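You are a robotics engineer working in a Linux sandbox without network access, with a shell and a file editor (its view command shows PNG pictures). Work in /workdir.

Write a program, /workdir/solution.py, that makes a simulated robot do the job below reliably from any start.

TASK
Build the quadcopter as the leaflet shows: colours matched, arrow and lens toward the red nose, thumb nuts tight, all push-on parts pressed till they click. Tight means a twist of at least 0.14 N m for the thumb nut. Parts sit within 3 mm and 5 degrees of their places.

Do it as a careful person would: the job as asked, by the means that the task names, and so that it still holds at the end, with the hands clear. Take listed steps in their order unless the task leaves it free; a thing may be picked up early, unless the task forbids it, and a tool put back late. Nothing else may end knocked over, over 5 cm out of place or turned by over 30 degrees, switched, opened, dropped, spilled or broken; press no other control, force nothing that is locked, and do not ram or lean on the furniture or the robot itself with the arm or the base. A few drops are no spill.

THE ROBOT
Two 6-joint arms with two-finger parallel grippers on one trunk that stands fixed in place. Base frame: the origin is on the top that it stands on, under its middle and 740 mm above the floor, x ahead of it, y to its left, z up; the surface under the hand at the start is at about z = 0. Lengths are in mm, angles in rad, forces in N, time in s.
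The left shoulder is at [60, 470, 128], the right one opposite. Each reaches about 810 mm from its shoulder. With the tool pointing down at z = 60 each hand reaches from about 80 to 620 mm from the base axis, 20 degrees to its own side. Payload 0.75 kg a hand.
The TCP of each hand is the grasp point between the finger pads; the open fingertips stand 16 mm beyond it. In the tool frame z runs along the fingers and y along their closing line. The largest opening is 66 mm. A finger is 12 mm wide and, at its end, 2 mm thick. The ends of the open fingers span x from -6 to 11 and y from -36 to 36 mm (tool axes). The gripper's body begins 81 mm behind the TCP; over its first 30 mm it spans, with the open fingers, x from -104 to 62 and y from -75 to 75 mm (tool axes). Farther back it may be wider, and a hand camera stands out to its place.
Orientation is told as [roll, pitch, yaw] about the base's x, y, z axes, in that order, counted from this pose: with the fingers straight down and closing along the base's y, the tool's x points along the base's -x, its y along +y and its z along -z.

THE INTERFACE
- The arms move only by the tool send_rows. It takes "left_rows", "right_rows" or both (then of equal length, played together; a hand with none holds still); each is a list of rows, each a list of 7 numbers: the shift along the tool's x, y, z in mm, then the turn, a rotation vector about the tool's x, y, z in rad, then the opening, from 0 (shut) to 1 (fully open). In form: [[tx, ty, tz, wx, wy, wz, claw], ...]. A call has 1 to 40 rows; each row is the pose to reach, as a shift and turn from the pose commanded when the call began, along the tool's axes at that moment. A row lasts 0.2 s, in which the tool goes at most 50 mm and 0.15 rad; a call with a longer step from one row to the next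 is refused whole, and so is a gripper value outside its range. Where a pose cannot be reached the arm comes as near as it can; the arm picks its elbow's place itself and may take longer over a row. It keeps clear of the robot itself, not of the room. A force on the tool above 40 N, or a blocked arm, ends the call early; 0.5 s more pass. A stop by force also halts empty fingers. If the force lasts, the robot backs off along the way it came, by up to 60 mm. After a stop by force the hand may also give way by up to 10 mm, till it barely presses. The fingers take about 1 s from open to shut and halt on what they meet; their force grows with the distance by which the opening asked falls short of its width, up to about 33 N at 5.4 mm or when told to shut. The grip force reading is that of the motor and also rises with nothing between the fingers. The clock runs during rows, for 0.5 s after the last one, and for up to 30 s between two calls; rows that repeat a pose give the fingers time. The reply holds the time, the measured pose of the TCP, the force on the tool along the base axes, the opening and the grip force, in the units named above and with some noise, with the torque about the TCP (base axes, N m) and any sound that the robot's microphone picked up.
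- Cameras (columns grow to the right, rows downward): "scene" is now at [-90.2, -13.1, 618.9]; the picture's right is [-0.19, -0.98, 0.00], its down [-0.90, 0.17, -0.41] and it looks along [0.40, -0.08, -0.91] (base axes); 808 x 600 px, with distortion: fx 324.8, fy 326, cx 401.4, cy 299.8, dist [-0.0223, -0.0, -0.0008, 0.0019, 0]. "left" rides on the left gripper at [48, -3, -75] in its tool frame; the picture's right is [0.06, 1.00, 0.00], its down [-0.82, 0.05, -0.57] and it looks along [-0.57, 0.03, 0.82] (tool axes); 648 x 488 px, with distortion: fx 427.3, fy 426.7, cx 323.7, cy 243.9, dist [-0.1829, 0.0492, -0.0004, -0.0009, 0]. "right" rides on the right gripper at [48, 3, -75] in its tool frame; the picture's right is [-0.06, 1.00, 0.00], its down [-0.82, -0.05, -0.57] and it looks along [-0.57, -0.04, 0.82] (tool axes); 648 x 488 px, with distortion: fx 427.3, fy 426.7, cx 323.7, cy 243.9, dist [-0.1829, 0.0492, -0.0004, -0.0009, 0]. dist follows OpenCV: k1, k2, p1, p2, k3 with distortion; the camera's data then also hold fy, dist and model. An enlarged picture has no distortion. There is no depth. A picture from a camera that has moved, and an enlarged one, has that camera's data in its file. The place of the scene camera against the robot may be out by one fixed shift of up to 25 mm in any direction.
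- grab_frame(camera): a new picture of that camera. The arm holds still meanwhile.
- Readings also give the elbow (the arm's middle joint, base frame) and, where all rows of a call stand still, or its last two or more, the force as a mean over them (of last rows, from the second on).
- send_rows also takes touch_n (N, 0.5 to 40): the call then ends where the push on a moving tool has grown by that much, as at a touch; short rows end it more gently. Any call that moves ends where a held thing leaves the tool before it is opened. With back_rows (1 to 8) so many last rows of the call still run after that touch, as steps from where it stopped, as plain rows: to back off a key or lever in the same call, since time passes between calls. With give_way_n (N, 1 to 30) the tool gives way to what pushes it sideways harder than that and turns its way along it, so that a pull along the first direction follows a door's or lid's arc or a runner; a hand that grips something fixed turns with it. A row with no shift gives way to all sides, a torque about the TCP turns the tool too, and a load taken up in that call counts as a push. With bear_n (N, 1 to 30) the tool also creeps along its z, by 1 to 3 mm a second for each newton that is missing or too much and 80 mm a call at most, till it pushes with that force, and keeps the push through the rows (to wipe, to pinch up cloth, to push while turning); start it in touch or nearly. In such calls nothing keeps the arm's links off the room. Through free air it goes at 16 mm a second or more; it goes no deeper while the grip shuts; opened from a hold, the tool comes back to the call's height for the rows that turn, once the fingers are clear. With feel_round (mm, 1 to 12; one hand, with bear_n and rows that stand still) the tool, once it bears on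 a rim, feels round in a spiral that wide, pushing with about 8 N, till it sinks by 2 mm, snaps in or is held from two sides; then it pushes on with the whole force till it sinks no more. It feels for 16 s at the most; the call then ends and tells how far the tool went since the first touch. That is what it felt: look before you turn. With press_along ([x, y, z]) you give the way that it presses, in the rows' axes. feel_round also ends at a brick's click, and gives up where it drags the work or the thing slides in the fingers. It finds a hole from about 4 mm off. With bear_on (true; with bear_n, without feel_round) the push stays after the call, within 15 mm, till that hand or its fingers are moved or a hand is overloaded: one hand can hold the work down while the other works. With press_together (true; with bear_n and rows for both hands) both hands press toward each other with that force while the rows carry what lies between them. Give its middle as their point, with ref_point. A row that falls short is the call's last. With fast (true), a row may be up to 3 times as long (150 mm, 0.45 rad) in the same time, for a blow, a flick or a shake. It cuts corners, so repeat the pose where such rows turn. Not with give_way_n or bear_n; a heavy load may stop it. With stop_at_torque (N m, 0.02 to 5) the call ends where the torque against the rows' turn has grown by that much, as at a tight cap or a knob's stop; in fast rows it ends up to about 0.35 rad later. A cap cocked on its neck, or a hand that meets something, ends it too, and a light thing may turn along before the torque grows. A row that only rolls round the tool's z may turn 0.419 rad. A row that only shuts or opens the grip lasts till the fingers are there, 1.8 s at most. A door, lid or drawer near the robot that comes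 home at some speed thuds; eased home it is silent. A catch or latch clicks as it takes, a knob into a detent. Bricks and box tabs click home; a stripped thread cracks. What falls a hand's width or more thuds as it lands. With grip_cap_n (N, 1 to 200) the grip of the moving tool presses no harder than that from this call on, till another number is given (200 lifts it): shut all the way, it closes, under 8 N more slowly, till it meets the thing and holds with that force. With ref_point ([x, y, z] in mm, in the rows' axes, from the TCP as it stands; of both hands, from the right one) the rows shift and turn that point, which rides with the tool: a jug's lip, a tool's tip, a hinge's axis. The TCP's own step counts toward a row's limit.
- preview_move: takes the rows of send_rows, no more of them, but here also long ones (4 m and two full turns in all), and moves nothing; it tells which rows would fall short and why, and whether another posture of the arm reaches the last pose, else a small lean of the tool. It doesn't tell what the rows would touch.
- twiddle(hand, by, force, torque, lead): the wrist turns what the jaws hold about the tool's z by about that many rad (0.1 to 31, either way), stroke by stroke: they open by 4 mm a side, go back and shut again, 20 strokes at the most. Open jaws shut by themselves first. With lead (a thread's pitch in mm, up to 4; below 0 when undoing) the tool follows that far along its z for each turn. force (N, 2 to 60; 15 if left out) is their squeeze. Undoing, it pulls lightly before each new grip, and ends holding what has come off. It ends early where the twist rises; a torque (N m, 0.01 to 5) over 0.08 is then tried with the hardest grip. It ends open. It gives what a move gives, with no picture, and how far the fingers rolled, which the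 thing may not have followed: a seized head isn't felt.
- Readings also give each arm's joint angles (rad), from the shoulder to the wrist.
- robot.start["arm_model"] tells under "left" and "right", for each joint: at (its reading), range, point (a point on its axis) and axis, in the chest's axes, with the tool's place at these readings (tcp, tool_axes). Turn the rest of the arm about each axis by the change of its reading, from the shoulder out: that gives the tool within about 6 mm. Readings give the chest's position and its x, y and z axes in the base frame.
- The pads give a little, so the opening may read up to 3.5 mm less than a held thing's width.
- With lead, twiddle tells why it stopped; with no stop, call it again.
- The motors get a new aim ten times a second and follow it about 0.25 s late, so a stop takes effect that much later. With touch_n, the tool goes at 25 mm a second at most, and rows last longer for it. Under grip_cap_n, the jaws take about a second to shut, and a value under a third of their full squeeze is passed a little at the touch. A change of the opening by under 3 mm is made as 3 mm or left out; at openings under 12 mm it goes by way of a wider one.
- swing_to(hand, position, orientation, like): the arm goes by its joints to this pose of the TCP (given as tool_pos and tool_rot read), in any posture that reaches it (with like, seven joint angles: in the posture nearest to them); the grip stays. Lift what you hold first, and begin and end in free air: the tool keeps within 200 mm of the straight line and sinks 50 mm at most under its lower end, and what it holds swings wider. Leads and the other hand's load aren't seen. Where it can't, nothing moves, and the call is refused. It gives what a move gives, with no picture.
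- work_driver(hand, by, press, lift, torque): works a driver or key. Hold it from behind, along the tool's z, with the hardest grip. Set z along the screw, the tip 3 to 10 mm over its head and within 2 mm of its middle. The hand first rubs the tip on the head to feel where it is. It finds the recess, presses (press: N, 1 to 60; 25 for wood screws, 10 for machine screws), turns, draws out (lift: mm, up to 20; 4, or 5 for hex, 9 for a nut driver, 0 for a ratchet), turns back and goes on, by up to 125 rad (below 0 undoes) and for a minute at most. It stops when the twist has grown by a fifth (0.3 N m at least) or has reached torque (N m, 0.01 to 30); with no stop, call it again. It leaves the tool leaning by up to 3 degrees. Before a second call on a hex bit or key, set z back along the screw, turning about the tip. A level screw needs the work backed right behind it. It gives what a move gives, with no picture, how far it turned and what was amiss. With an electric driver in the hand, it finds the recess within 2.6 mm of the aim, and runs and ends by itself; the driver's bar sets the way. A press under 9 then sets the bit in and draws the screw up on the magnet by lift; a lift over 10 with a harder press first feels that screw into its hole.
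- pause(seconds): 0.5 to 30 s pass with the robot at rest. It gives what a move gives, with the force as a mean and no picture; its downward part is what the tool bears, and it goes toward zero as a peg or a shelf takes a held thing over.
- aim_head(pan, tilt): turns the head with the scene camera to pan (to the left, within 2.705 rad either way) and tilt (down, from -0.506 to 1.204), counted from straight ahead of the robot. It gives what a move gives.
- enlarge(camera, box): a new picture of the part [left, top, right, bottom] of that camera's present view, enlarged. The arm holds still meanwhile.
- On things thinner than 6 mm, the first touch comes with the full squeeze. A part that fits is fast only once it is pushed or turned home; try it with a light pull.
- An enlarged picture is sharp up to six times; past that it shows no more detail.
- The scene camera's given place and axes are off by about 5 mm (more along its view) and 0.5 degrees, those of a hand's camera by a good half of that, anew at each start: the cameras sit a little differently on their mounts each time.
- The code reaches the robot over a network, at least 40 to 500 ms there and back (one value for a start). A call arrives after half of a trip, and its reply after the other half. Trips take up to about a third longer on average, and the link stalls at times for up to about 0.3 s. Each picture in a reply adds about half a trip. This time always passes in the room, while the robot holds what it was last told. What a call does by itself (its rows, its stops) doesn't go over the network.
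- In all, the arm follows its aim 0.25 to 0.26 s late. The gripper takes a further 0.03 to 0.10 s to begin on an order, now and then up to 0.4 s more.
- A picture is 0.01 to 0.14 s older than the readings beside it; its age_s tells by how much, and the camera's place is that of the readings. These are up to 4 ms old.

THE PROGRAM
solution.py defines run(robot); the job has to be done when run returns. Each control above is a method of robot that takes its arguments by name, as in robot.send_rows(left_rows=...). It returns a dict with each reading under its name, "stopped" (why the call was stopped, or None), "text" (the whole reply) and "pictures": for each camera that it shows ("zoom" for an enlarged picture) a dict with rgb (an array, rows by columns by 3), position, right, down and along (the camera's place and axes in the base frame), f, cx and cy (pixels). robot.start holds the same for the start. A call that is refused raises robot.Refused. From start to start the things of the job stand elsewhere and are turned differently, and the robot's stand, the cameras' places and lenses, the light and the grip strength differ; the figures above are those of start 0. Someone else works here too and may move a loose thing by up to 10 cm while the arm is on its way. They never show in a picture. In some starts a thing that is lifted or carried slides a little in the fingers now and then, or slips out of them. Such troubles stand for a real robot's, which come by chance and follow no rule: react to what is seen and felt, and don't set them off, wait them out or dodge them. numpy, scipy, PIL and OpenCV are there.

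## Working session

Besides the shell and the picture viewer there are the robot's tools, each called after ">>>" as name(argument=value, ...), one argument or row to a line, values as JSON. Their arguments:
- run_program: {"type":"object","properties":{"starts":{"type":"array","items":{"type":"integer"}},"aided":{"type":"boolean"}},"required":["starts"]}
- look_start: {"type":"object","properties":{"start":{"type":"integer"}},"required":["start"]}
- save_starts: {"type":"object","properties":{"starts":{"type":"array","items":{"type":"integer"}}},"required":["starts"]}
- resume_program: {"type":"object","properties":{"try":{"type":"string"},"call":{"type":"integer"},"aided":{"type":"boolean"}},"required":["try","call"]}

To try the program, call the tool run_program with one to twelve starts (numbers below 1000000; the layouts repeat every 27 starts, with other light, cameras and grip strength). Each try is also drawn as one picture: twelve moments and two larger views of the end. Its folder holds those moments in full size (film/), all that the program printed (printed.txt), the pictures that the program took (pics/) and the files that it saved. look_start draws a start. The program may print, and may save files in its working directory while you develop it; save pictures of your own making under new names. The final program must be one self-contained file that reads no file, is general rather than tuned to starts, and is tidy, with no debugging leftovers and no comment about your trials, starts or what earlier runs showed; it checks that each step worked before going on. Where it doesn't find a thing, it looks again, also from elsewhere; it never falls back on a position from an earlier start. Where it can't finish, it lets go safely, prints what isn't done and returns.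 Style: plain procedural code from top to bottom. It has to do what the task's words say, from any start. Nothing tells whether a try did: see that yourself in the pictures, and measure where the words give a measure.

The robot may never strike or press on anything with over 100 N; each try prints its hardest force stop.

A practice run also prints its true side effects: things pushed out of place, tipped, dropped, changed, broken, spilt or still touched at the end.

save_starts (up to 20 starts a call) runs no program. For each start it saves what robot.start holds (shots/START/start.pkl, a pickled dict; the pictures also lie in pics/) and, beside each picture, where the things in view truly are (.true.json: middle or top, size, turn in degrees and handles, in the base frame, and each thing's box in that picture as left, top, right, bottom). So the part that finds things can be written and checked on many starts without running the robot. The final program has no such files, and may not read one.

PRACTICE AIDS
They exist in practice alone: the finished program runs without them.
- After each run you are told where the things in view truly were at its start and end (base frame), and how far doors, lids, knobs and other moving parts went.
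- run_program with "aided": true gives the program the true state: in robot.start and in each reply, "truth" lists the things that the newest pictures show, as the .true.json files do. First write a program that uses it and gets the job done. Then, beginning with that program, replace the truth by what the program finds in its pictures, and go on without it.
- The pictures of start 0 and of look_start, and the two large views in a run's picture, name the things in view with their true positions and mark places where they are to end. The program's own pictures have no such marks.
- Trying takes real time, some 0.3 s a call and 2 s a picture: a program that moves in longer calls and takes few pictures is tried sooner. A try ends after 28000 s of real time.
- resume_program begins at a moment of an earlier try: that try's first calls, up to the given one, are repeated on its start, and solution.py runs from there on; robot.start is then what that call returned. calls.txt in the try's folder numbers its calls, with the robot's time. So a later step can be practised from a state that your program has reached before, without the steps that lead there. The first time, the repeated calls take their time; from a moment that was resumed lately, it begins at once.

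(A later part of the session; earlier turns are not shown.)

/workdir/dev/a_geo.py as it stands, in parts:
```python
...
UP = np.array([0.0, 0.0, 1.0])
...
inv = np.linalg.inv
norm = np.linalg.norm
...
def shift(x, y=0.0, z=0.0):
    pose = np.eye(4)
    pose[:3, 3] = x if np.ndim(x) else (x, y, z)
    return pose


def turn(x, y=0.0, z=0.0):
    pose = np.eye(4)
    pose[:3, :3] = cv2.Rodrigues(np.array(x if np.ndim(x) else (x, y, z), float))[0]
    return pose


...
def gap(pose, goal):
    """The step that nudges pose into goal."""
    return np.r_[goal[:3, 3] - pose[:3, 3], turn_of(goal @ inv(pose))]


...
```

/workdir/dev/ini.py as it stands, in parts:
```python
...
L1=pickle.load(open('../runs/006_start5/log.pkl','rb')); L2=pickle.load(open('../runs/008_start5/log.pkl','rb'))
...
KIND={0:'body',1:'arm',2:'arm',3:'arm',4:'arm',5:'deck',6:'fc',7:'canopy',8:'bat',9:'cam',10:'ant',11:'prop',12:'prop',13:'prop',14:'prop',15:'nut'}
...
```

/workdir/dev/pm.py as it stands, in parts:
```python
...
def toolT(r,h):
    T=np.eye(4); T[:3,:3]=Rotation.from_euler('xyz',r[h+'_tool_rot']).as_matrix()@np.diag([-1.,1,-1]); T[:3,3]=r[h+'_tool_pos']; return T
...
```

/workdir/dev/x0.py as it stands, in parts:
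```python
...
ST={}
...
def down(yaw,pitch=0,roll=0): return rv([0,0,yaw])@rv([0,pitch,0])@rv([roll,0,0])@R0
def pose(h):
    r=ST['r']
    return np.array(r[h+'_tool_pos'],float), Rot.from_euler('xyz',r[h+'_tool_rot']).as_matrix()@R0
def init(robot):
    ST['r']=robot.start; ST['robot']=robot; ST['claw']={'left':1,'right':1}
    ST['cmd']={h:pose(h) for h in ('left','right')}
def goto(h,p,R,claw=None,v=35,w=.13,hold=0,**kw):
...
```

```bash
cd /workdir/dev; cat > d_kin.py <<'E'
# ---------------------------------------------------------------- the arms

SHOULDER = dict(left=np.array([60.0, 470.0, 128.0]), right=np.array([60.0, -470.0, 128.0]))
UPPER_ARM, FOREARM, WRIST_TO_TCP = np.array([59.55, 0.0, 300.0]), 300.0, 200.0
FINGERS_DOWN = np.diag([-1.0, 1.0, -1.0, 1.0])
JOINT_AXES = np.array([UP, (0, 1, 0), (0, 1, 0), UP, (0, 1, 0), UP])
JOINT_LOW = np.array([-3.05, -1.81, 0.04, -3.05, -1.83, -3.05])
JOINT_HIGH = np.array([3.05, 1.22, 3.10, 3.05, 2.19, 3.05])


def links(hand, joints):
    """The frames after each of the six joints, and then the tool's."""
    offsets = (SHOULDER[hand], (0, 0, 0), UPPER_ARM, FOREARM * UP, (0, 0, 0), (0, 0, 0))
    frames = [np.eye(4)]
    for offset, axis, angle in zip(offsets, JOINT_AXES, joints):
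        frames.append(frames[-1] @ shift(offset) @ turn(axis * angle))
    return frames[1:] + [frames[-1] @ shift(0, 0, WRIST_TO_TCP)]


def jacobian(hand, joints):
    frames = links(hand, joints)
    axes = np.array([frame[:3, :3] @ axis for frame, axis in zip(frames, JOINT_AXES)])
    return np.c_[np.cross(axes, [frames[6][:3, 3] - frame[:3, 3] for frame in frames[:6]]), axes].T


def joints_for(hand, tool):
    """The joint angles (elbow up) that put the tool there; the arm stretched out if it is too far."""
    x, y, z = tool[:3, 3] - WRIST_TO_TCP * tool[:3, 2] - SHOULDER[hand]
    upper, span = norm(UPPER_ARM), norm((x, y, z))
    bend = np.arccos(np.clip((span ** 2 - upper ** 2 - FOREARM ** 2) / (2 * upper * FOREARM), -1, 1))
    lean = np.arctan2(np.hypot(x, y), z) - np.arctan2(FOREARM * np.sin(bend), upper + FOREARM * np.cos(bend))
    waist, crank = np.arctan2(y, x), np.arctan2(UPPER_ARM[0], UPPER_ARM[2])
    w = (turn(0, 0, waist) @ turn(0, lean + bend, 0)).T @ tool
    return np.array([waist, lean - crank, bend + crank, np.arctan2(w[1, 2], w[0, 2]),
                     np.arccos(np.clip(w[2, 2], -1, 1)), np.arctan2(w[2, 1], -w[2, 0])])


E
cat > kin1.py <<'E'
from ini import *
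exec(open('d_kin.py').read())
np.set_printoptions(precision=2,suppress=True,linewidth=170)
Pm,Ts=pickle.load(open('ba.pkl','rb'))
E=[e for L in (L1,L2) for e in L if e['tag'][-1]=='z']
for e in E[::9]:
    h=e['cam']; q=joints_for(h,toolT(e['r'],h)); r=np.array(e['r'][h+'_joint angles'])[[0,1,3,4,5,6]]*([-1,1,1,-1,1,-1] if h=='left' else 1)
    print((q-r)*1000, np.abs(links(h,q)[6]-toolT(e['r'],h)).max().round(5))
for v,T,e in zip(V,Ts,E):
    k=KIND[v['i']]; h=e['cam']
    if k in('nut',): continue
    tool=toolT(e['r'],h); T0=v['T']
    if k=='ant' or (k=='arm'): pass
    true=T0@inv(T)@tool; g=gap(tool,true); q=joints_for(h,tool)
    dq=np.linalg.solve(jacobian(h,q),g)
    if k in('body','deck','arm','fc','bat','canopy'): print(h[0],k,q,'|',g[:3].round(1),np.degrees(g[3:]).round(1),'tool',np.degrees(tool[:3,:3].T@g[3:]).round(1),'dq',np.degrees(dq).round(1))
E
python3 kin1.py
cat > e3.py <<'E'
def run(robot):
    init(robot)
    out=[]
    def T4(p): T=shift(p[0]); T[:3,:3]=p[1]; return T
    for h,p,y in (('right',[230,0,110],.9),('right',[330,-330,90],0),('left',[230,0,110],-.9)):
        if h=='left': goto('right',[330,-400,200],down(0))
        goto(h,p,down(y),hold=2)
        q0=joints_for(h,T4(ST['cmd'][h]))
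        seq=list(np.arange(0,.03,.003))+list(np.arange(.03,-.03,-.003))+list(np.arange(-.03,0.001,.003))+[.03,0,-.03,0,.03,.03,.03,.031,.032,.033,.034]
        for s in seq:
            q=q0+s*np.array([1,1,-1,1,1,1]); T=links(h,q)[6]
            r=goto(h,T[:3,3],T[:3,:3])
            out.append((h,q,joints_for(h,T4(pose(h))),r[h+'_wrist_force'],r[h+'_ft_torque']))
    pickle.dump(out,open('fr.pkl','wb'))
E
cat a_geo.py d_kin.py x0.py e3.py > ../solution.py
```

```text
[ 0.35 -0.67 -0.84  0.22  0.85  2.64] 0.0
[-0.97 -1.02  0.08  1.69  1.82 -0.42] 0.0
[-1.01 -1.81  0.23 -0.65  1.17  1.23] 0.0
[ 0.58 -1.93  0.54  1.9   0.59 -2.81] 0.0
[-0.31 -1.15 -0.21 -3.04 -1.27  1.83] 0.0
[ 0.79 -1.48 -1.24 -0.79  2.22  3.28] 0.0
[ 0.49 -0.7  -1.49 -0.16  0.79  0.82] 0.0
r body [ 1.27  0.21  1.75 -0.01  1.19  1.28] | [3.4 1.1 2.4] [-1.1 -1.4  2.9] tool [ 1.1 -1.4 -2.9] dq [ 0.4  0.6 -1.3 -1.8  1.4 -1.9]
r body [ 1.19  0.1   1.9  -0.01  1.15  0.4 ] | [2.8 1.2 2. ] [-1.4 -1.2  2.8] tool [ 1.8  0.1 -2.8] dq [ 0.5  0.7 -1.3 -1.8  1.4 -1.6]
r body [ 1.06  0.11  1.88 -0.01  1.15 -0.53] | [1.9 0.7 1.4] [-1.7 -1.   2.9] tool [ 1.   1.7 -2.9] dq [ 0.7  0.7 -1.2 -1.8  1.5 -1.4]
r body [ 1.    0.22  1.72 -0.01  1.2  -1.4 ] | [0.9 0.3 1. ] [-1.8 -1.   2.8] tool [-0.6  1.9 -2.9] dq [ 0.8  0.6 -1.1 -1.9  1.4 -1.3]
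r body [ 0.81 -0.07  2.35  0.64  0.59 -1.29] | [-4.5  2.7 -1.2] [-1.  -0.9  4. ] tool [-1.1  1.  -3.9] dq [ 1.   0.6 -0.8 -1.6  1.1 -1.6]
r body [ 1.38 -0.12  2.42 -0.62  0.49  1.09] | [2.  5.6 3.1] [-1.1 -2.1  2.9] tool [ 0.6 -0.7 -3.6] dq [ 0.4  0.6 -1.2 -1.4  0.9 -2.1]
r bat [ 0.16 -0.41  2.56  0.    0.98 -1.44] | [ 0.8 -2.9  0.2] [-1.4  0.7  3.3] tool [-0.7  1.3 -3.3] dq [ 0.4  0.7 -0.6 -1.5  0.8 -2.1]
r bat [ 0.36 -0.53  2.63 -0.    1.03  0.06] | [ 1.8 -3.1  0.5] [-1.8 -0.4  3.8] tool [ 1.8  0.1 -3.8] dq [ 1.   0.3 -0.3 -2.1  0.2 -1.7]
r bat [ 0.55 -0.4   2.54 -0.    0.99  1.55] | [ 3.6 -3.3  1.1] [-1.4  0.2  3.5] tool [ 0.9 -1.  -3.5] dq [-0.3  0.8 -0.9 -1.3  1.  -3.1]
r canopy [-0.27 -0.24  2.25  0.01  1.12 -1.88] | [-1.5 -3.2 -0.2] [-1.   1.3  3.7] tool [-1.4  0.9 -3.7] dq [ 0.2  0.6 -0.6 -1.5  1.  -2.8]
r canopy [-0.21 -0.39  2.38  0.01  1.14 -0.51] | [-0.8 -3.8  0.6] [-1.6  1.2  4. ] tool [ 1.1  1.6 -4. ] dq [ 0.6  0.6 -0.6 -1.9  0.9 -2.6]
r canopy [-0.   -0.36  2.34  0.    1.14  1.  ] | [-0.9 -6.4  1.2] [-0.8  0.4  4.3] tool [ 0.7 -0.4 -4.3] dq [-1.  -0.  -0.2 -0.8  0.6 -4.9]
l deck [-0.81  0.23  1.71  0.01  1.2  -0.32] | [-4.2 -1.2  0.9] [-1.9  3.1  4.2] tool [ 3.1  1.9 -4.2] dq [ 1.2  0.1 -0.3 -3.8  1.1 -1.6]
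l deck [-0.69  0.25  1.68  0.01  1.21  0.6 ] | [-4.3 -1.8  1.4] [-2.   2.9  4.1] tool [ 3.4 -1.1 -4.1] dq [ 1.1  0.1 -0.5 -3.6  1.4 -1.7]
l deck [-0.63  0.39  1.47  0.01  1.28  1.47] | [-4.8 -1.5  1. ] [-2.3  2.8  3.8] tool [ 1.3 -3.4 -3.8] dq [ 1.  -0.  -0.2 -3.7  1.2 -1.8]
l deck [-0.45  0.08  2.17 -0.64  0.64  1.33] | [ 2.  -1.3  4.6] [-3.2  2.9  4.3] tool [ 1.1 -2.2 -5.5] dq [ 1.3  0.  -0.2 -4.2  1.3 -1.1]
l arm [-0.88 -0.12  2.23  0.01  1.02  1.41] | [-3.6  2.2  0.1] [-1.8  2.7  4.5] tool [ 0.9 -3.1 -4.5] dq [ 2.  -0.5  0.5 -3.8  0.4 -0.5]
l arm [-1.   -0.22  2.33  0.02  1.03  0.19] | [-4.   2.4 -0.2] [-1.6  3.   4.6] tool [ 3.3 -0.3 -4.6] dq [ 2.2 -0.6  0.6 -3.9  0.3 -0.4]
l arm [-1.17 -0.14  2.27  0.02  1.02 -1.17] | [-3.1  3.7 -0. ] [-1.   3.   4.8] tool [ 1.   3.  -4.8] dq [ 2.  -0.7  0.7 -3.7  0.2 -0.9]
l arm [-0.76 -0.51  2.86 -0.82  0.33  1.17] | [3.2 1.6 2. ] [-3.1  3.1  4.4] tool [ 0.8 -1.7 -5.9] dq [ 3.9 -0.2  0.5 -9.5  1.9  6.4]
l fc [-0.89  0.8   0.87  0.01  1.47  0.91] | [-1.1  4.3  1.7] [-2.1  3.2  3.4] tool [ 2.7 -2.8 -3.4] dq [ 1.6 -0.8  1.2 -3.8  0.  -1.4]
l fc [-0.94  0.74  0.99  0.01  1.42  0.06] | [-1.6  4.1  0.3] [-2.5  2.6  3.6] tool [ 3.6 -0.6 -3.5] dq [ 1.5 -1.5  2.6 -3.6 -1.6 -1.6]
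l fc [-0.99  0.75  0.96  0.01  1.43 -0.59] | [-1.3  4.7  0.6] [-2.2  2.8  3.3] tool [ 3.1  1.7 -3.3] dq [ 1.5 -1.5  2.7 -3.6 -1.4 -1.3]
l fc [-0.84  0.41  1.82 -0.53  0.39  0.81] | [2.3 6.6 1.7] [-2.8  2.2  6.6] tool [-1.2 -1.7 -7.2] dq [ 0.6 -1.2  2.5 -3.2 -3.  -3.6]
l arm [-0.19 -0.5   2.85 -0.86  0.31  1.18] | [4.2 2.6 2. ] [-4.5  0.9  4.1] tool [ 1.1 -1.8 -5.8] dq [  4.2   0.6   0.1 -11.5   2.1   8.7]
l arm [-1.09 -0.07  2.48  0.81  0.92 -2.16] | [-2.7 11.  -4.2] [-1.4  0.9  6.2] tool [-2.9  1.4 -5.5] dq [ 1.7  0.1  0.3 -2.6  0.5 -2.8]
r canopy [-0.29 -0.36  2.44  0.01  1.05 -0.89] | [-0.8 -2.7  0.1] [-1.8  1.3  3.9] tool [ 0.7  2.1 -3.9] dq [ 1.2  0.5 -0.5 -2.4  0.7 -1.5]
r canopy [ 0.01 -0.37  2.45  0.    1.06  0.7 ] | [-0.2 -4.5  0.2] [-1.8  0.6  4.1] tool [ 1.7 -0.7 -4.1] dq [ 0.4  0.4 -0.3 -2.   0.6 -2.7]
r canopy [-0.68  0.13  2.14  0.41  1.24 -2.49] | [-3.6  0.8 -1.8] [-0.3  1.1  4.5] tool [-3.2  0.3 -3.5] dq [ 1.1  0.9 -0.9 -2.4  1.4 -1.7]
r canopy [-0.9  -0.77  2.89  0.73  0.87 -1.55] | [-2.4  3.5 -3. ] [-1.7  1.2  4.4] tool [-1.4  1.5 -4.4] dq [ 1.3  0.7 -0.3 -1.7  0.3 -2.5]
r bat [ 0.08 -0.46  2.52  0.    1.08 -1.52] | [-0.  -3.5  0.1] [-1.5  0.8  3.2] tool [-0.8  1.4 -3.2] dq [ 0.4  0.6 -0.5 -1.6  0.7 -2. ]
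r bat [-0.   -0.03  2.23  0.16  1.2  -2.68] | [-2.7 -1.9 -0.1] [-1.7  0.3  3.4] tool [-2.5  0.7 -2.7] dq [ 1.3 -0.1 -0.1 -2.4  0.5 -0.6]
```

>>> run_program(
  starts=[5],
  aided=true,
)

```text
start 5: the program ran to its end; ended at 168 s after 160 calls; force stops 0; side effects: none; picture: runs/009_start5/film.png
truly, at the start (base frame, mm): drone body middle [237.0, -91.0, 15.0], turned 45.0 degrees; motor arm middle [141.0, 107.0, 19.0], turned 118.0 degrees; motor arm middle [105.0, 271.0, 19.0], turned 51.0 degrees; motor arm middle [210.0, 221.0, 19.0], turned 93.0 degrees; motor arm middle [328.0, 345.0, 19.0], turned 123.0 degrees; top deck middle [396.0, 145.0, 7.0], turned 137.0 degrees; flight controller middle [400.0, -2.0, 7.0], turned -59.0 degrees; canopy middle [307.0, -502.0, 12.0], turned 0.0 degrees; battery pack middle [243.0, -403.0, 13.0], turned 128.0 degrees; drone camera middle [178.0, -398.0, 11.0], turned -6.0 degrees; antenna middle [211.0, 80.0, 8.0], turned 128.0 degrees; propeller middle [429.0, -238.0, 9.0], turned -31.0 degrees; propeller middle [496.0, -340.0, 9.0], turned 105.0 degrees; propeller middle [215.0, -317.0, 9.0], turned 31.0 degrees; propeller middle [397.0, -128.0, 9.0], turned -151.0 degrees; thumb nut middle [335.0, -232.0, 7.0], turned -135.0 degrees
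truly, at the end (base frame, mm): drone body middle [237.0, -91.0, 15.0], turned 45.0 degrees; motor arm middle [141.0, 107.0, 19.0], turned 118.0 degrees; motor arm middle [105.0, 271.0, 19.0], turned 51.0 degrees; motor arm middle [210.0, 221.0, 19.0], turned 93.0 degrees; motor arm middle [328.0, 345.0, 19.0], turned 123.0 degrees; top deck middle [396.0, 145.0, 7.0], turned 137.0 degrees; canopy middle [307.0, -502.0, 12.0], turned 0.0 degrees; battery pack middle [243.0, -403.0, 13.0], turned 128.0 degrees; drone camera middle [178.0, -398.0, 11.0], turned -6.0 degrees; antenna middle [211.0, 80.0, 8.0], turned 128.0 degrees; propeller middle [429.0, -238.0, 9.0], turned -31.0 degrees; propeller middle [496.0, -340.0, 9.0], turned 105.0 degrees; propeller middle [215.0, -317.0, 9.0], turned 31.0 degrees; propeller middle [397.0, -128.0, 9.0], turned -151.0 degrees; thumb nut middle [335.0, -232.0, 7.0], turned -135.0 degrees; thumb nut middle [68.0, -113.0, 7.0], turned -110.0 degrees
```

```bash
cd /workdir/dev; cat > fr.py <<'E'
exec(open('a_geo.py').read()+open('d_kin.py').read())
import pickle,sys
np.set_printoptions(precision=1,suppress=True,linewidth=170,floatmode='fixed')
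O=pickle.load(open('../runs/009_start5/fr.pkl','rb')); n=len(O)//3
for k in range(0,n):
    if k%2 and k<40: continue
    row=[]
    for b in range(3):
        h,q,m,F,T=O[b*n+k]; row.append(' '.join('%5.1f'%x for x in (q-m)*1000))
    h,q,m,F,T=O[k]
    tau=jacobian(h,m).T@np.r_[np.array(F)/1000,T]
    print('%4.0f'%((O[k][1][0]-O[0][1][0])*1000),*row,' '.join('%5.2f'%x for x in tau),sep=' | ')
E
python3 fr.py
```

```text
   0 |   1.9   0.5  -6.3   9.3  -1.5  -2.5 |  -4.3  -6.0   2.7   2.3  -7.9  -3.4 |   0.8   6.0 -20.6 -13.7   4.7   8.0 | -0.22  0.95  3.20  0.01  2.09  0.01
   6 |   3.1  -2.1   1.8  16.1  -7.7  -1.3 |   0.0   0.6  -4.7   5.3   0.3   2.4 |   3.1   2.3 -13.7 -10.4  -0.5   1.5 | -0.21 -0.91 -0.08 -0.19  0.49 -0.03
  12 |   3.3   2.4  -3.2  11.1  -1.7  -0.5 |   0.6   6.9  -7.3   2.4   1.1  -6.0 |   3.8   2.5 -15.5 -13.5   2.2   4.6 |  0.05 -0.12  1.08 -0.06  1.07 -0.02
  18 |   0.6  -0.4  -3.3  16.8  -2.4  -4.1 |   2.7   7.4  -5.5   3.7  -0.9   0.3 |   3.5  -1.9 -11.9 -11.8   2.4   5.7 | -0.50  0.80  2.89 -0.30  1.97 -0.04
  24 |   2.5  -4.8   2.5  13.7  -7.3  -3.1 |   0.7   6.8  -5.4   8.9   2.6  -1.4 |   2.0  -3.0  -7.3  -9.3  -1.2   6.4 | -0.11  1.34  3.73 -0.16  2.34 -0.03
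  30 |  -1.3  -1.0  -1.8  11.8  -1.0  -4.8 |  -0.6   6.0  -3.2   7.8   0.5  -1.5 |   3.5   0.3  -9.7 -12.3   2.3  10.1 |  0.20  0.31  2.47 -0.02  1.94  0.01
  24 |  -5.7  -7.3   5.1   7.7  -8.3  -8.5 |  -1.9  -0.4   3.9   2.0  -6.4  -0.9 |  -1.3  -4.4  -6.3 -18.3  -2.5   4.4 |  0.26  0.59  1.79  0.17  1.16  0.01
  18 |  -4.1 -13.3   3.3  10.4  -4.5  -5.9 |  -2.9  -6.2   9.7  -3.7 -10.3  -2.0 |  -0.6 -12.1   0.9 -22.2  -1.1   3.1 | -0.28 -0.66 -2.31  0.04 -1.50  0.04
  12 |  -3.8 -19.2   6.4   5.6  -8.1  -5.7 |  -3.5 -12.1   7.1  -3.4  -4.1   0.7 |  -1.9 -16.4   2.9 -17.8  -3.8   0.3 |  0.03 -0.91 -2.49  0.15 -1.48  0.06
   6 |  -4.3 -23.7   1.9  10.1  -3.2  -3.8 |  -4.6 -15.5   7.9  -2.2  -6.3  -2.7 |  -0.5 -23.7   2.7 -19.1  -3.3   1.2 |  0.24 -0.47 -3.35  0.18 -2.42  0.03
   0 |  -4.9 -29.7   8.6  10.7  -9.9  -4.4 |   0.9 -16.1  13.2  -2.2 -11.9   2.0 |  -1.7 -27.5   1.7 -17.7  -4.2  -2.0 |  0.45  0.59 -1.45  0.24 -1.48 -0.01
  -6 |  -6.1 -33.6  10.3   8.1  -7.4  -7.2 |   0.8 -14.2  11.3  -3.5  -9.8   2.6 |  -1.7 -30.8   1.2 -13.8  -3.3   1.4 |  0.12 -0.44 -4.20  0.16 -3.16  0.06
 -12 |  -4.9 -30.8   9.5   6.7  -8.3  -6.9 |  -3.9 -16.6  11.3  -3.9 -12.5  -4.7 |  -0.9 -31.6  -0.3 -18.1   0.8   1.1 |  0.29 -0.02 -3.84  0.17 -3.05  0.03
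 -18 |  -3.7 -30.3   5.2   3.7  -4.9  -5.4 |  -4.4 -16.0   8.4   2.4  -5.8  -4.3 |  -3.0 -29.9  -2.9 -16.1   0.6  -0.4 |  0.22  0.12 -3.93  0.17 -3.17  0.03
 -24 |  -6.0 -31.5   7.6   9.2  -6.1  -5.9 |  -2.1 -15.6  11.2  -2.3  -9.9   1.4 |  -3.4 -32.3   2.2 -15.1  -3.4  -1.9 |  0.44 -0.51 -4.22  0.17 -3.11  0.01
 -30 |  -5.6 -31.7   9.4   5.3  -6.9  -6.0 |  -1.8 -14.7  11.5  -3.4 -10.1   3.3 |  -2.0 -29.5   0.3 -20.4  -0.6  -2.8 |  0.31 -0.43 -3.81  0.18 -2.82  0.04
 -24 |   0.3 -24.4   2.3  11.6  -0.1  -0.2 |   3.5  -8.5   4.1   3.1  -2.1   6.2 |   2.0 -22.8  -7.1 -15.0  -3.6   1.4 |  0.23  0.50 -1.37  0.05 -1.45 -0.03
 -18 |   1.6 -18.3   4.6  14.1  -6.8   2.1 |   2.0  -2.2  -2.2   4.8  -0.1  -1.1 |   3.2 -15.6 -12.8 -12.6   1.7   3.3 | -0.23  0.71  0.28 -0.20 -0.13 -0.04
 -12 |   1.4 -12.0   0.9  16.6  -4.6   0.6 |   0.2   3.5  -3.5   5.8  -0.8  -1.3 |   1.7 -10.8 -15.8 -10.9   5.4   4.5 | -0.07  1.34  2.44 -0.09  1.25 -0.01
  -6 |   2.2  -6.1   0.7  14.9  -5.1   1.9 |  -1.4   4.7  -7.5   7.3   4.2  -4.8 |   3.5  -3.5 -14.1 -11.0   4.6   9.4 | -0.34  1.10  3.40 -0.19  2.14 -0.03
   0 |   0.7  -1.2  -2.8  14.4  -0.8  -0.6 |   0.5   3.2  -4.9   6.1   1.1  -0.3 |   2.1  -1.5 -13.4 -10.1   0.9   8.7 | -0.11 -0.10  0.17 -0.17  0.25 -0.05
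  30 |  -2.2   0.9 -10.5  14.1   2.8   1.1 |   1.3   8.5 -10.0   6.0   7.8   3.3 |  -1.1  -1.3 -14.2 -10.5   1.9   5.2 |  0.40  0.87  3.46  0.02  2.34 -0.03
   0 |  -2.5 -30.5  10.2   8.3 -14.2  -8.6 |  -5.4 -20.5  12.3   0.6 -10.2  -5.6 |  -0.8 -33.0  15.5 -18.6 -12.8  -2.2 |  0.21 -0.37 -3.75  0.17 -2.81  0.00
 -30 |  -0.3 -28.0   8.6   6.1 -14.1  -4.7 |  -2.7 -14.7   8.0  -1.7  -4.1  -6.7 |   0.9 -39.1  16.7 -20.2 -13.5   1.2 | -0.07  0.11 -3.62  0.02 -2.91 -0.00
   0 |  -3.9   2.0 -13.2  16.6   0.5  -0.5 |   7.9   6.3  -9.5   2.6   5.4   8.7 |   1.7  -9.7   5.5 -11.4  -9.2   8.4 |  0.27  1.11  3.55 -0.01  2.24 -0.03
  30 |  -0.2   7.2 -20.5  11.9   9.4  -0.6 |   4.6   8.8 -10.3   7.8   2.5   2.7 |  -0.5 -12.8   8.9 -10.9  -7.9   7.4 | -0.10  0.89  3.50 -0.19  2.33 -0.02
  30 |  -0.3   5.1 -17.0  11.2   6.2  -0.6 |   4.4   8.5  -9.7   7.8   2.1   2.6 |  -0.7 -14.4  11.3 -11.9  -9.0   7.3 |  0.28  1.26  3.75 -0.00  2.38 -0.01
  30 |  -0.3   4.7 -16.4  11.2   5.9  -0.6 |   4.3   8.3  -9.0   7.8   1.7   2.5 |  -0.6 -14.7  12.0 -11.9  -9.3   7.3 | -0.14  0.80  3.16 -0.17  2.12 -0.04
  31 |   0.6   2.7 -13.5  12.1   6.1  -1.7 |   4.7   7.4  -8.9   8.8   3.5   2.8 |   0.4 -13.7  11.0 -10.9  -8.3   8.3 | -0.21  1.38  3.82 -0.18  2.39  0.01
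  32 |   1.5  -3.8  -2.2  13.2  -3.1  -1.0 |   1.6   7.4  -6.9   9.7   2.5  -0.2 |   1.4 -12.8   9.7  -9.9  -7.0   9.4 | -0.43  1.00  3.62 -0.34  2.43 -0.01
  33 |   2.5  -4.4   0.4  13.6  -6.1   1.1 |   2.1   3.7  -2.9   5.6  -4.5  -1.5 |   2.7 -10.9   3.5  -8.9  -1.6   8.9 | -0.40  0.84  3.20 -0.29  2.15 -0.03
  34 |   2.6  -4.0   0.5  14.5  -5.5   1.2 |   2.8   3.2   0.5   6.6  -6.4  -0.9 |   2.5 -11.0   3.7  -7.4  -2.5   8.6 | -0.36  0.15  1.67 -0.21  1.24 -0.00
```

```bash
cd /workdir/dev; ls -la; cat a_geo.py b_solid.py c_colour.py
```

```text
total 120
drwxr-xr-x 2 agent agent  4096 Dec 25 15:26 .
drwxr-xr-x 7 agent agent  4096 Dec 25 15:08 ..
-rw-r--r-- 1 agent agent  1700 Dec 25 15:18 a_geo.py
-rw-r--r-- 1 agent agent  1595 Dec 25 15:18 b_solid.py
-rw-r--r-- 1 agent agent 14558 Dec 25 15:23 ba.pkl
-rw-r--r-- 1 agent agent  4076 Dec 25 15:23 ba.py
-rw-r--r-- 1 agent agent  1696 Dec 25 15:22 c_colour.py
-rw-r--r-- 1 agent agent  8590 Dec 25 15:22 c_see.py
-rw-r--r-- 1 agent agent  1936 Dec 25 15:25 d_kin.py
-rw-r--r-- 1 agent agent  1244 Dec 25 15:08 e1.py
-rw-r--r-- 1 agent agent  1781 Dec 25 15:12 e2.py
-rw-r--r-- 1 agent agent   736 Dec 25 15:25 e3.py
-rw-r--r-- 1 agent agent  3845 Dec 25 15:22 fing.py
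-rw-r--r-- 1 agent agent   550 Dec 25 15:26 fr.py
-rw-r--r-- 1 agent agent  3791 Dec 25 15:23 ini.py
-rw-r--r-- 1 agent agent   893 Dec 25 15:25 kin1.py
-rw-r--r-- 1 agent agent   540 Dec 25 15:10 mont.py
-rw-r--r-- 1 agent agent  5595 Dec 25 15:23 pm.py
-rw-r--r-- 1 agent agent 11322 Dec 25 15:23 poses.pkl
-rw-r--r-- 1 agent agent  1093 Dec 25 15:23 rep.py
-rw-r--r-- 1 agent agent   575 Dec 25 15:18 stats.py
-rw-r--r-- 1 agent agent  1593 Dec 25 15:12 x0.py
"""Builds the quadcopter of the leaflet with two arms, guided by the hand cameras.

Poses are 4 x 4 matrices, lengths are in mm. Every part is modelled as a few convex solids whose
outlines are fitted to the pictures; the same fits teach how far the arms lie off their readings.
"""
import cv2
import numpy as np
from scipy.ndimage import gaussian_filter1d
from scipy.spatial import ConvexHull
from scipy.spatial.transform import Rotation

PI = np.pi
UP = np.array([0.0, 0.0, 1.0])
HANDS = ("left", "right")
inv = np.linalg.inv
norm = np.linalg.norm


# ---------------------------------------------------------------- poses

def shift(x, y=0.0, z=0.0):
    pose = np.eye(4)
    pose[:3, 3] = x if np.ndim(x) else (x, y, z)
    return pose


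def turn(x, y=0.0, z=0.0):
    pose = np.eye(4)
    pose[:3, :3] = cv2.Rodrigues(np.array(x if np.ndim(x) else (x, y, z), float))[0]
    return pose


def turn_of(pose):
    return Rotation.from_matrix(pose[:3, :3]).as_rotvec()


def apply(pose, points):
    return np.asarray(points, float) @ pose[:3, :3].T + pose[:3, 3]


def nudged(pose, step):
    """The pose shifted by step[:3] and turned about its own origin by step[3:], in base axes."""
    out = turn(step[3:]) @ pose
    out[:3, 3] = pose[:3, 3] + step[:3]
    return out


def gap(pose, goal):
    """The step that nudges pose into goal."""
    return np.r_[goal[:3, 3] - pose[:3, 3], turn_of(goal @ inv(pose))]


def yaw_of(pose):
    return np.arctan2(pose[1, 0] - pose[0, 1], pose[0, 0] + pose[1, 1])


def wrapped(angle, period=2 * PI):
    return (angle + period / 2) % period - period / 2


def unit(vectors):
    return vectors / np.maximum(norm(vectors, axis=-1, keepdims=True), 1e-9)


# ---------------------------------------------------------------- shapes

def solid(points, colour):
    """A convex solid: its corners, face planes and edges (two ends and two face normals each)."""
    points = np.array(points, float)
    hull = ConvexHull(points)
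    planes, face = np.unique(np.round(hull.equations, 4) + 0.0, axis=0, return_inverse=True)
    edges = [np.r_[points[tri[k - 1]], points[tri[k - 2]], hull.equations[i, :3], hull.equations[j, :3]]
             for i, tri in enumerate(hull.simplices) for k, j in enumerate(hull.neighbors[i])
             if j > i and face[i] != face[j]]
    middle = (points.min(0) + points.max(0)) / 2
    return dict(points=points, planes=planes, edges=np.array(edges), colour=colour,
                middle=middle, radius=norm(points - middle, axis=1).max())


def block(x0, x1, y0, y1, z0, z1, bevel=0.0):
    low, high = np.array([x0, y0, z0], float), np.array([x1, y1, z1], float)
    signs = np.array([(i, j, k) for i in (-1, 1) for j in (-1, 1) for k in (-1, 1)])
    return np.vstack([(low + high) / 2 + signs * ((high - low) / 2 - bevel * (1 - axis)) for axis in np.eye(3)])


def lathe(profile, x=0.0, y=0.0, sides=20):
    angles = np.arange(sides) * 2 * PI / sides
    return np.array([(x + r * np.cos(a), y + r * np.sin(a), z) for r, z in profile for a in angles])


def drum(r, z0, z1, x=0.0, y=0.0, bevel=0.0):
    return lathe([(r - bevel, z0), (r, z0 + bevel), (r, z1 - bevel), (r - bevel, z1)], x, y)


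def slab(corners, z0, z1):
    return np.array([(x, s * y, z) for x, y in corners for s in (-1, 1) for z in (z0, z1)])


# ---------------------------------------------------------------- colours

MAT_RGB = np.array([126.0, 150.0, 123.0])
# hue and its tolerance (degrees), range of saturation, range of brightness
HUES = dict(orange=(-33, 20, 0.11, 1, 25, 300), red=(-2, 15, 0.15, 1, 25, 300), yellow=(-70, 22, 0.11, 1, 40, 300),
            purple=(64, 30, 0.07, 1, 20, 300), blue=(122, 25, 0.10, 1, 20, 300), green=(-146, 25, 0.15, 1, 20, 300),
            mat=(-130, 32, 0.045, 0.16, 45, 300), black=(0, 999, -1, 0.12, -50, 78), grey=(0, 75, -1, 0.12, 60, 300),
            white=(0, 999, -1, 0.07, 150, 300))
DARK = ["black", "finger"]


def ramp(value, width):
    return np.clip(0.5 + value / width, 0, 1)


def likeness(rgb, colour):
    """How well (0 to 1) white-balanced pixels match a named colour."""
    hue, tolerance, sat_low, sat_high, dim, bright = HUES[colour]
    total = rgb.sum(-1)
    u, v = (rgb[..., 0] - rgb[..., 1]) / (total + 30), (rgb[..., 2] - rgb[..., 1]) / (total + 30)
    sat = np.hypot(u, v)
    like = ramp(tolerance - np.abs(wrapped(np.degrees(np.arctan2(v, u)) - hue, 360)), 12)
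    if colour == "grey":
        like = ramp(u + v + 0.06, 0.05)
    return (like * ramp(sat - sat_low, 0.04) * ramp(sat_high - sat, 0.04)
            * ramp(total / 3 - dim, 24) * ramp(bright - total / 3, 24))


def white_balance(rgb):
    """Gains that bring the mat in a picture to its usual colour."""
    pixels = rgb[::4, ::4].reshape(-1, 3)
    red, green, blue = pixels.T
    mat = pixels[(green > 60) & (green > 1.03 * red) & (green < 1.45 * red) & (green > 1.07 * blue) & (green < 1.6 * blue)]
    return (MAT_RGB / np.median(mat, 0) if len(mat) > 200 else np.ones(3)).astype(np.float32)
```

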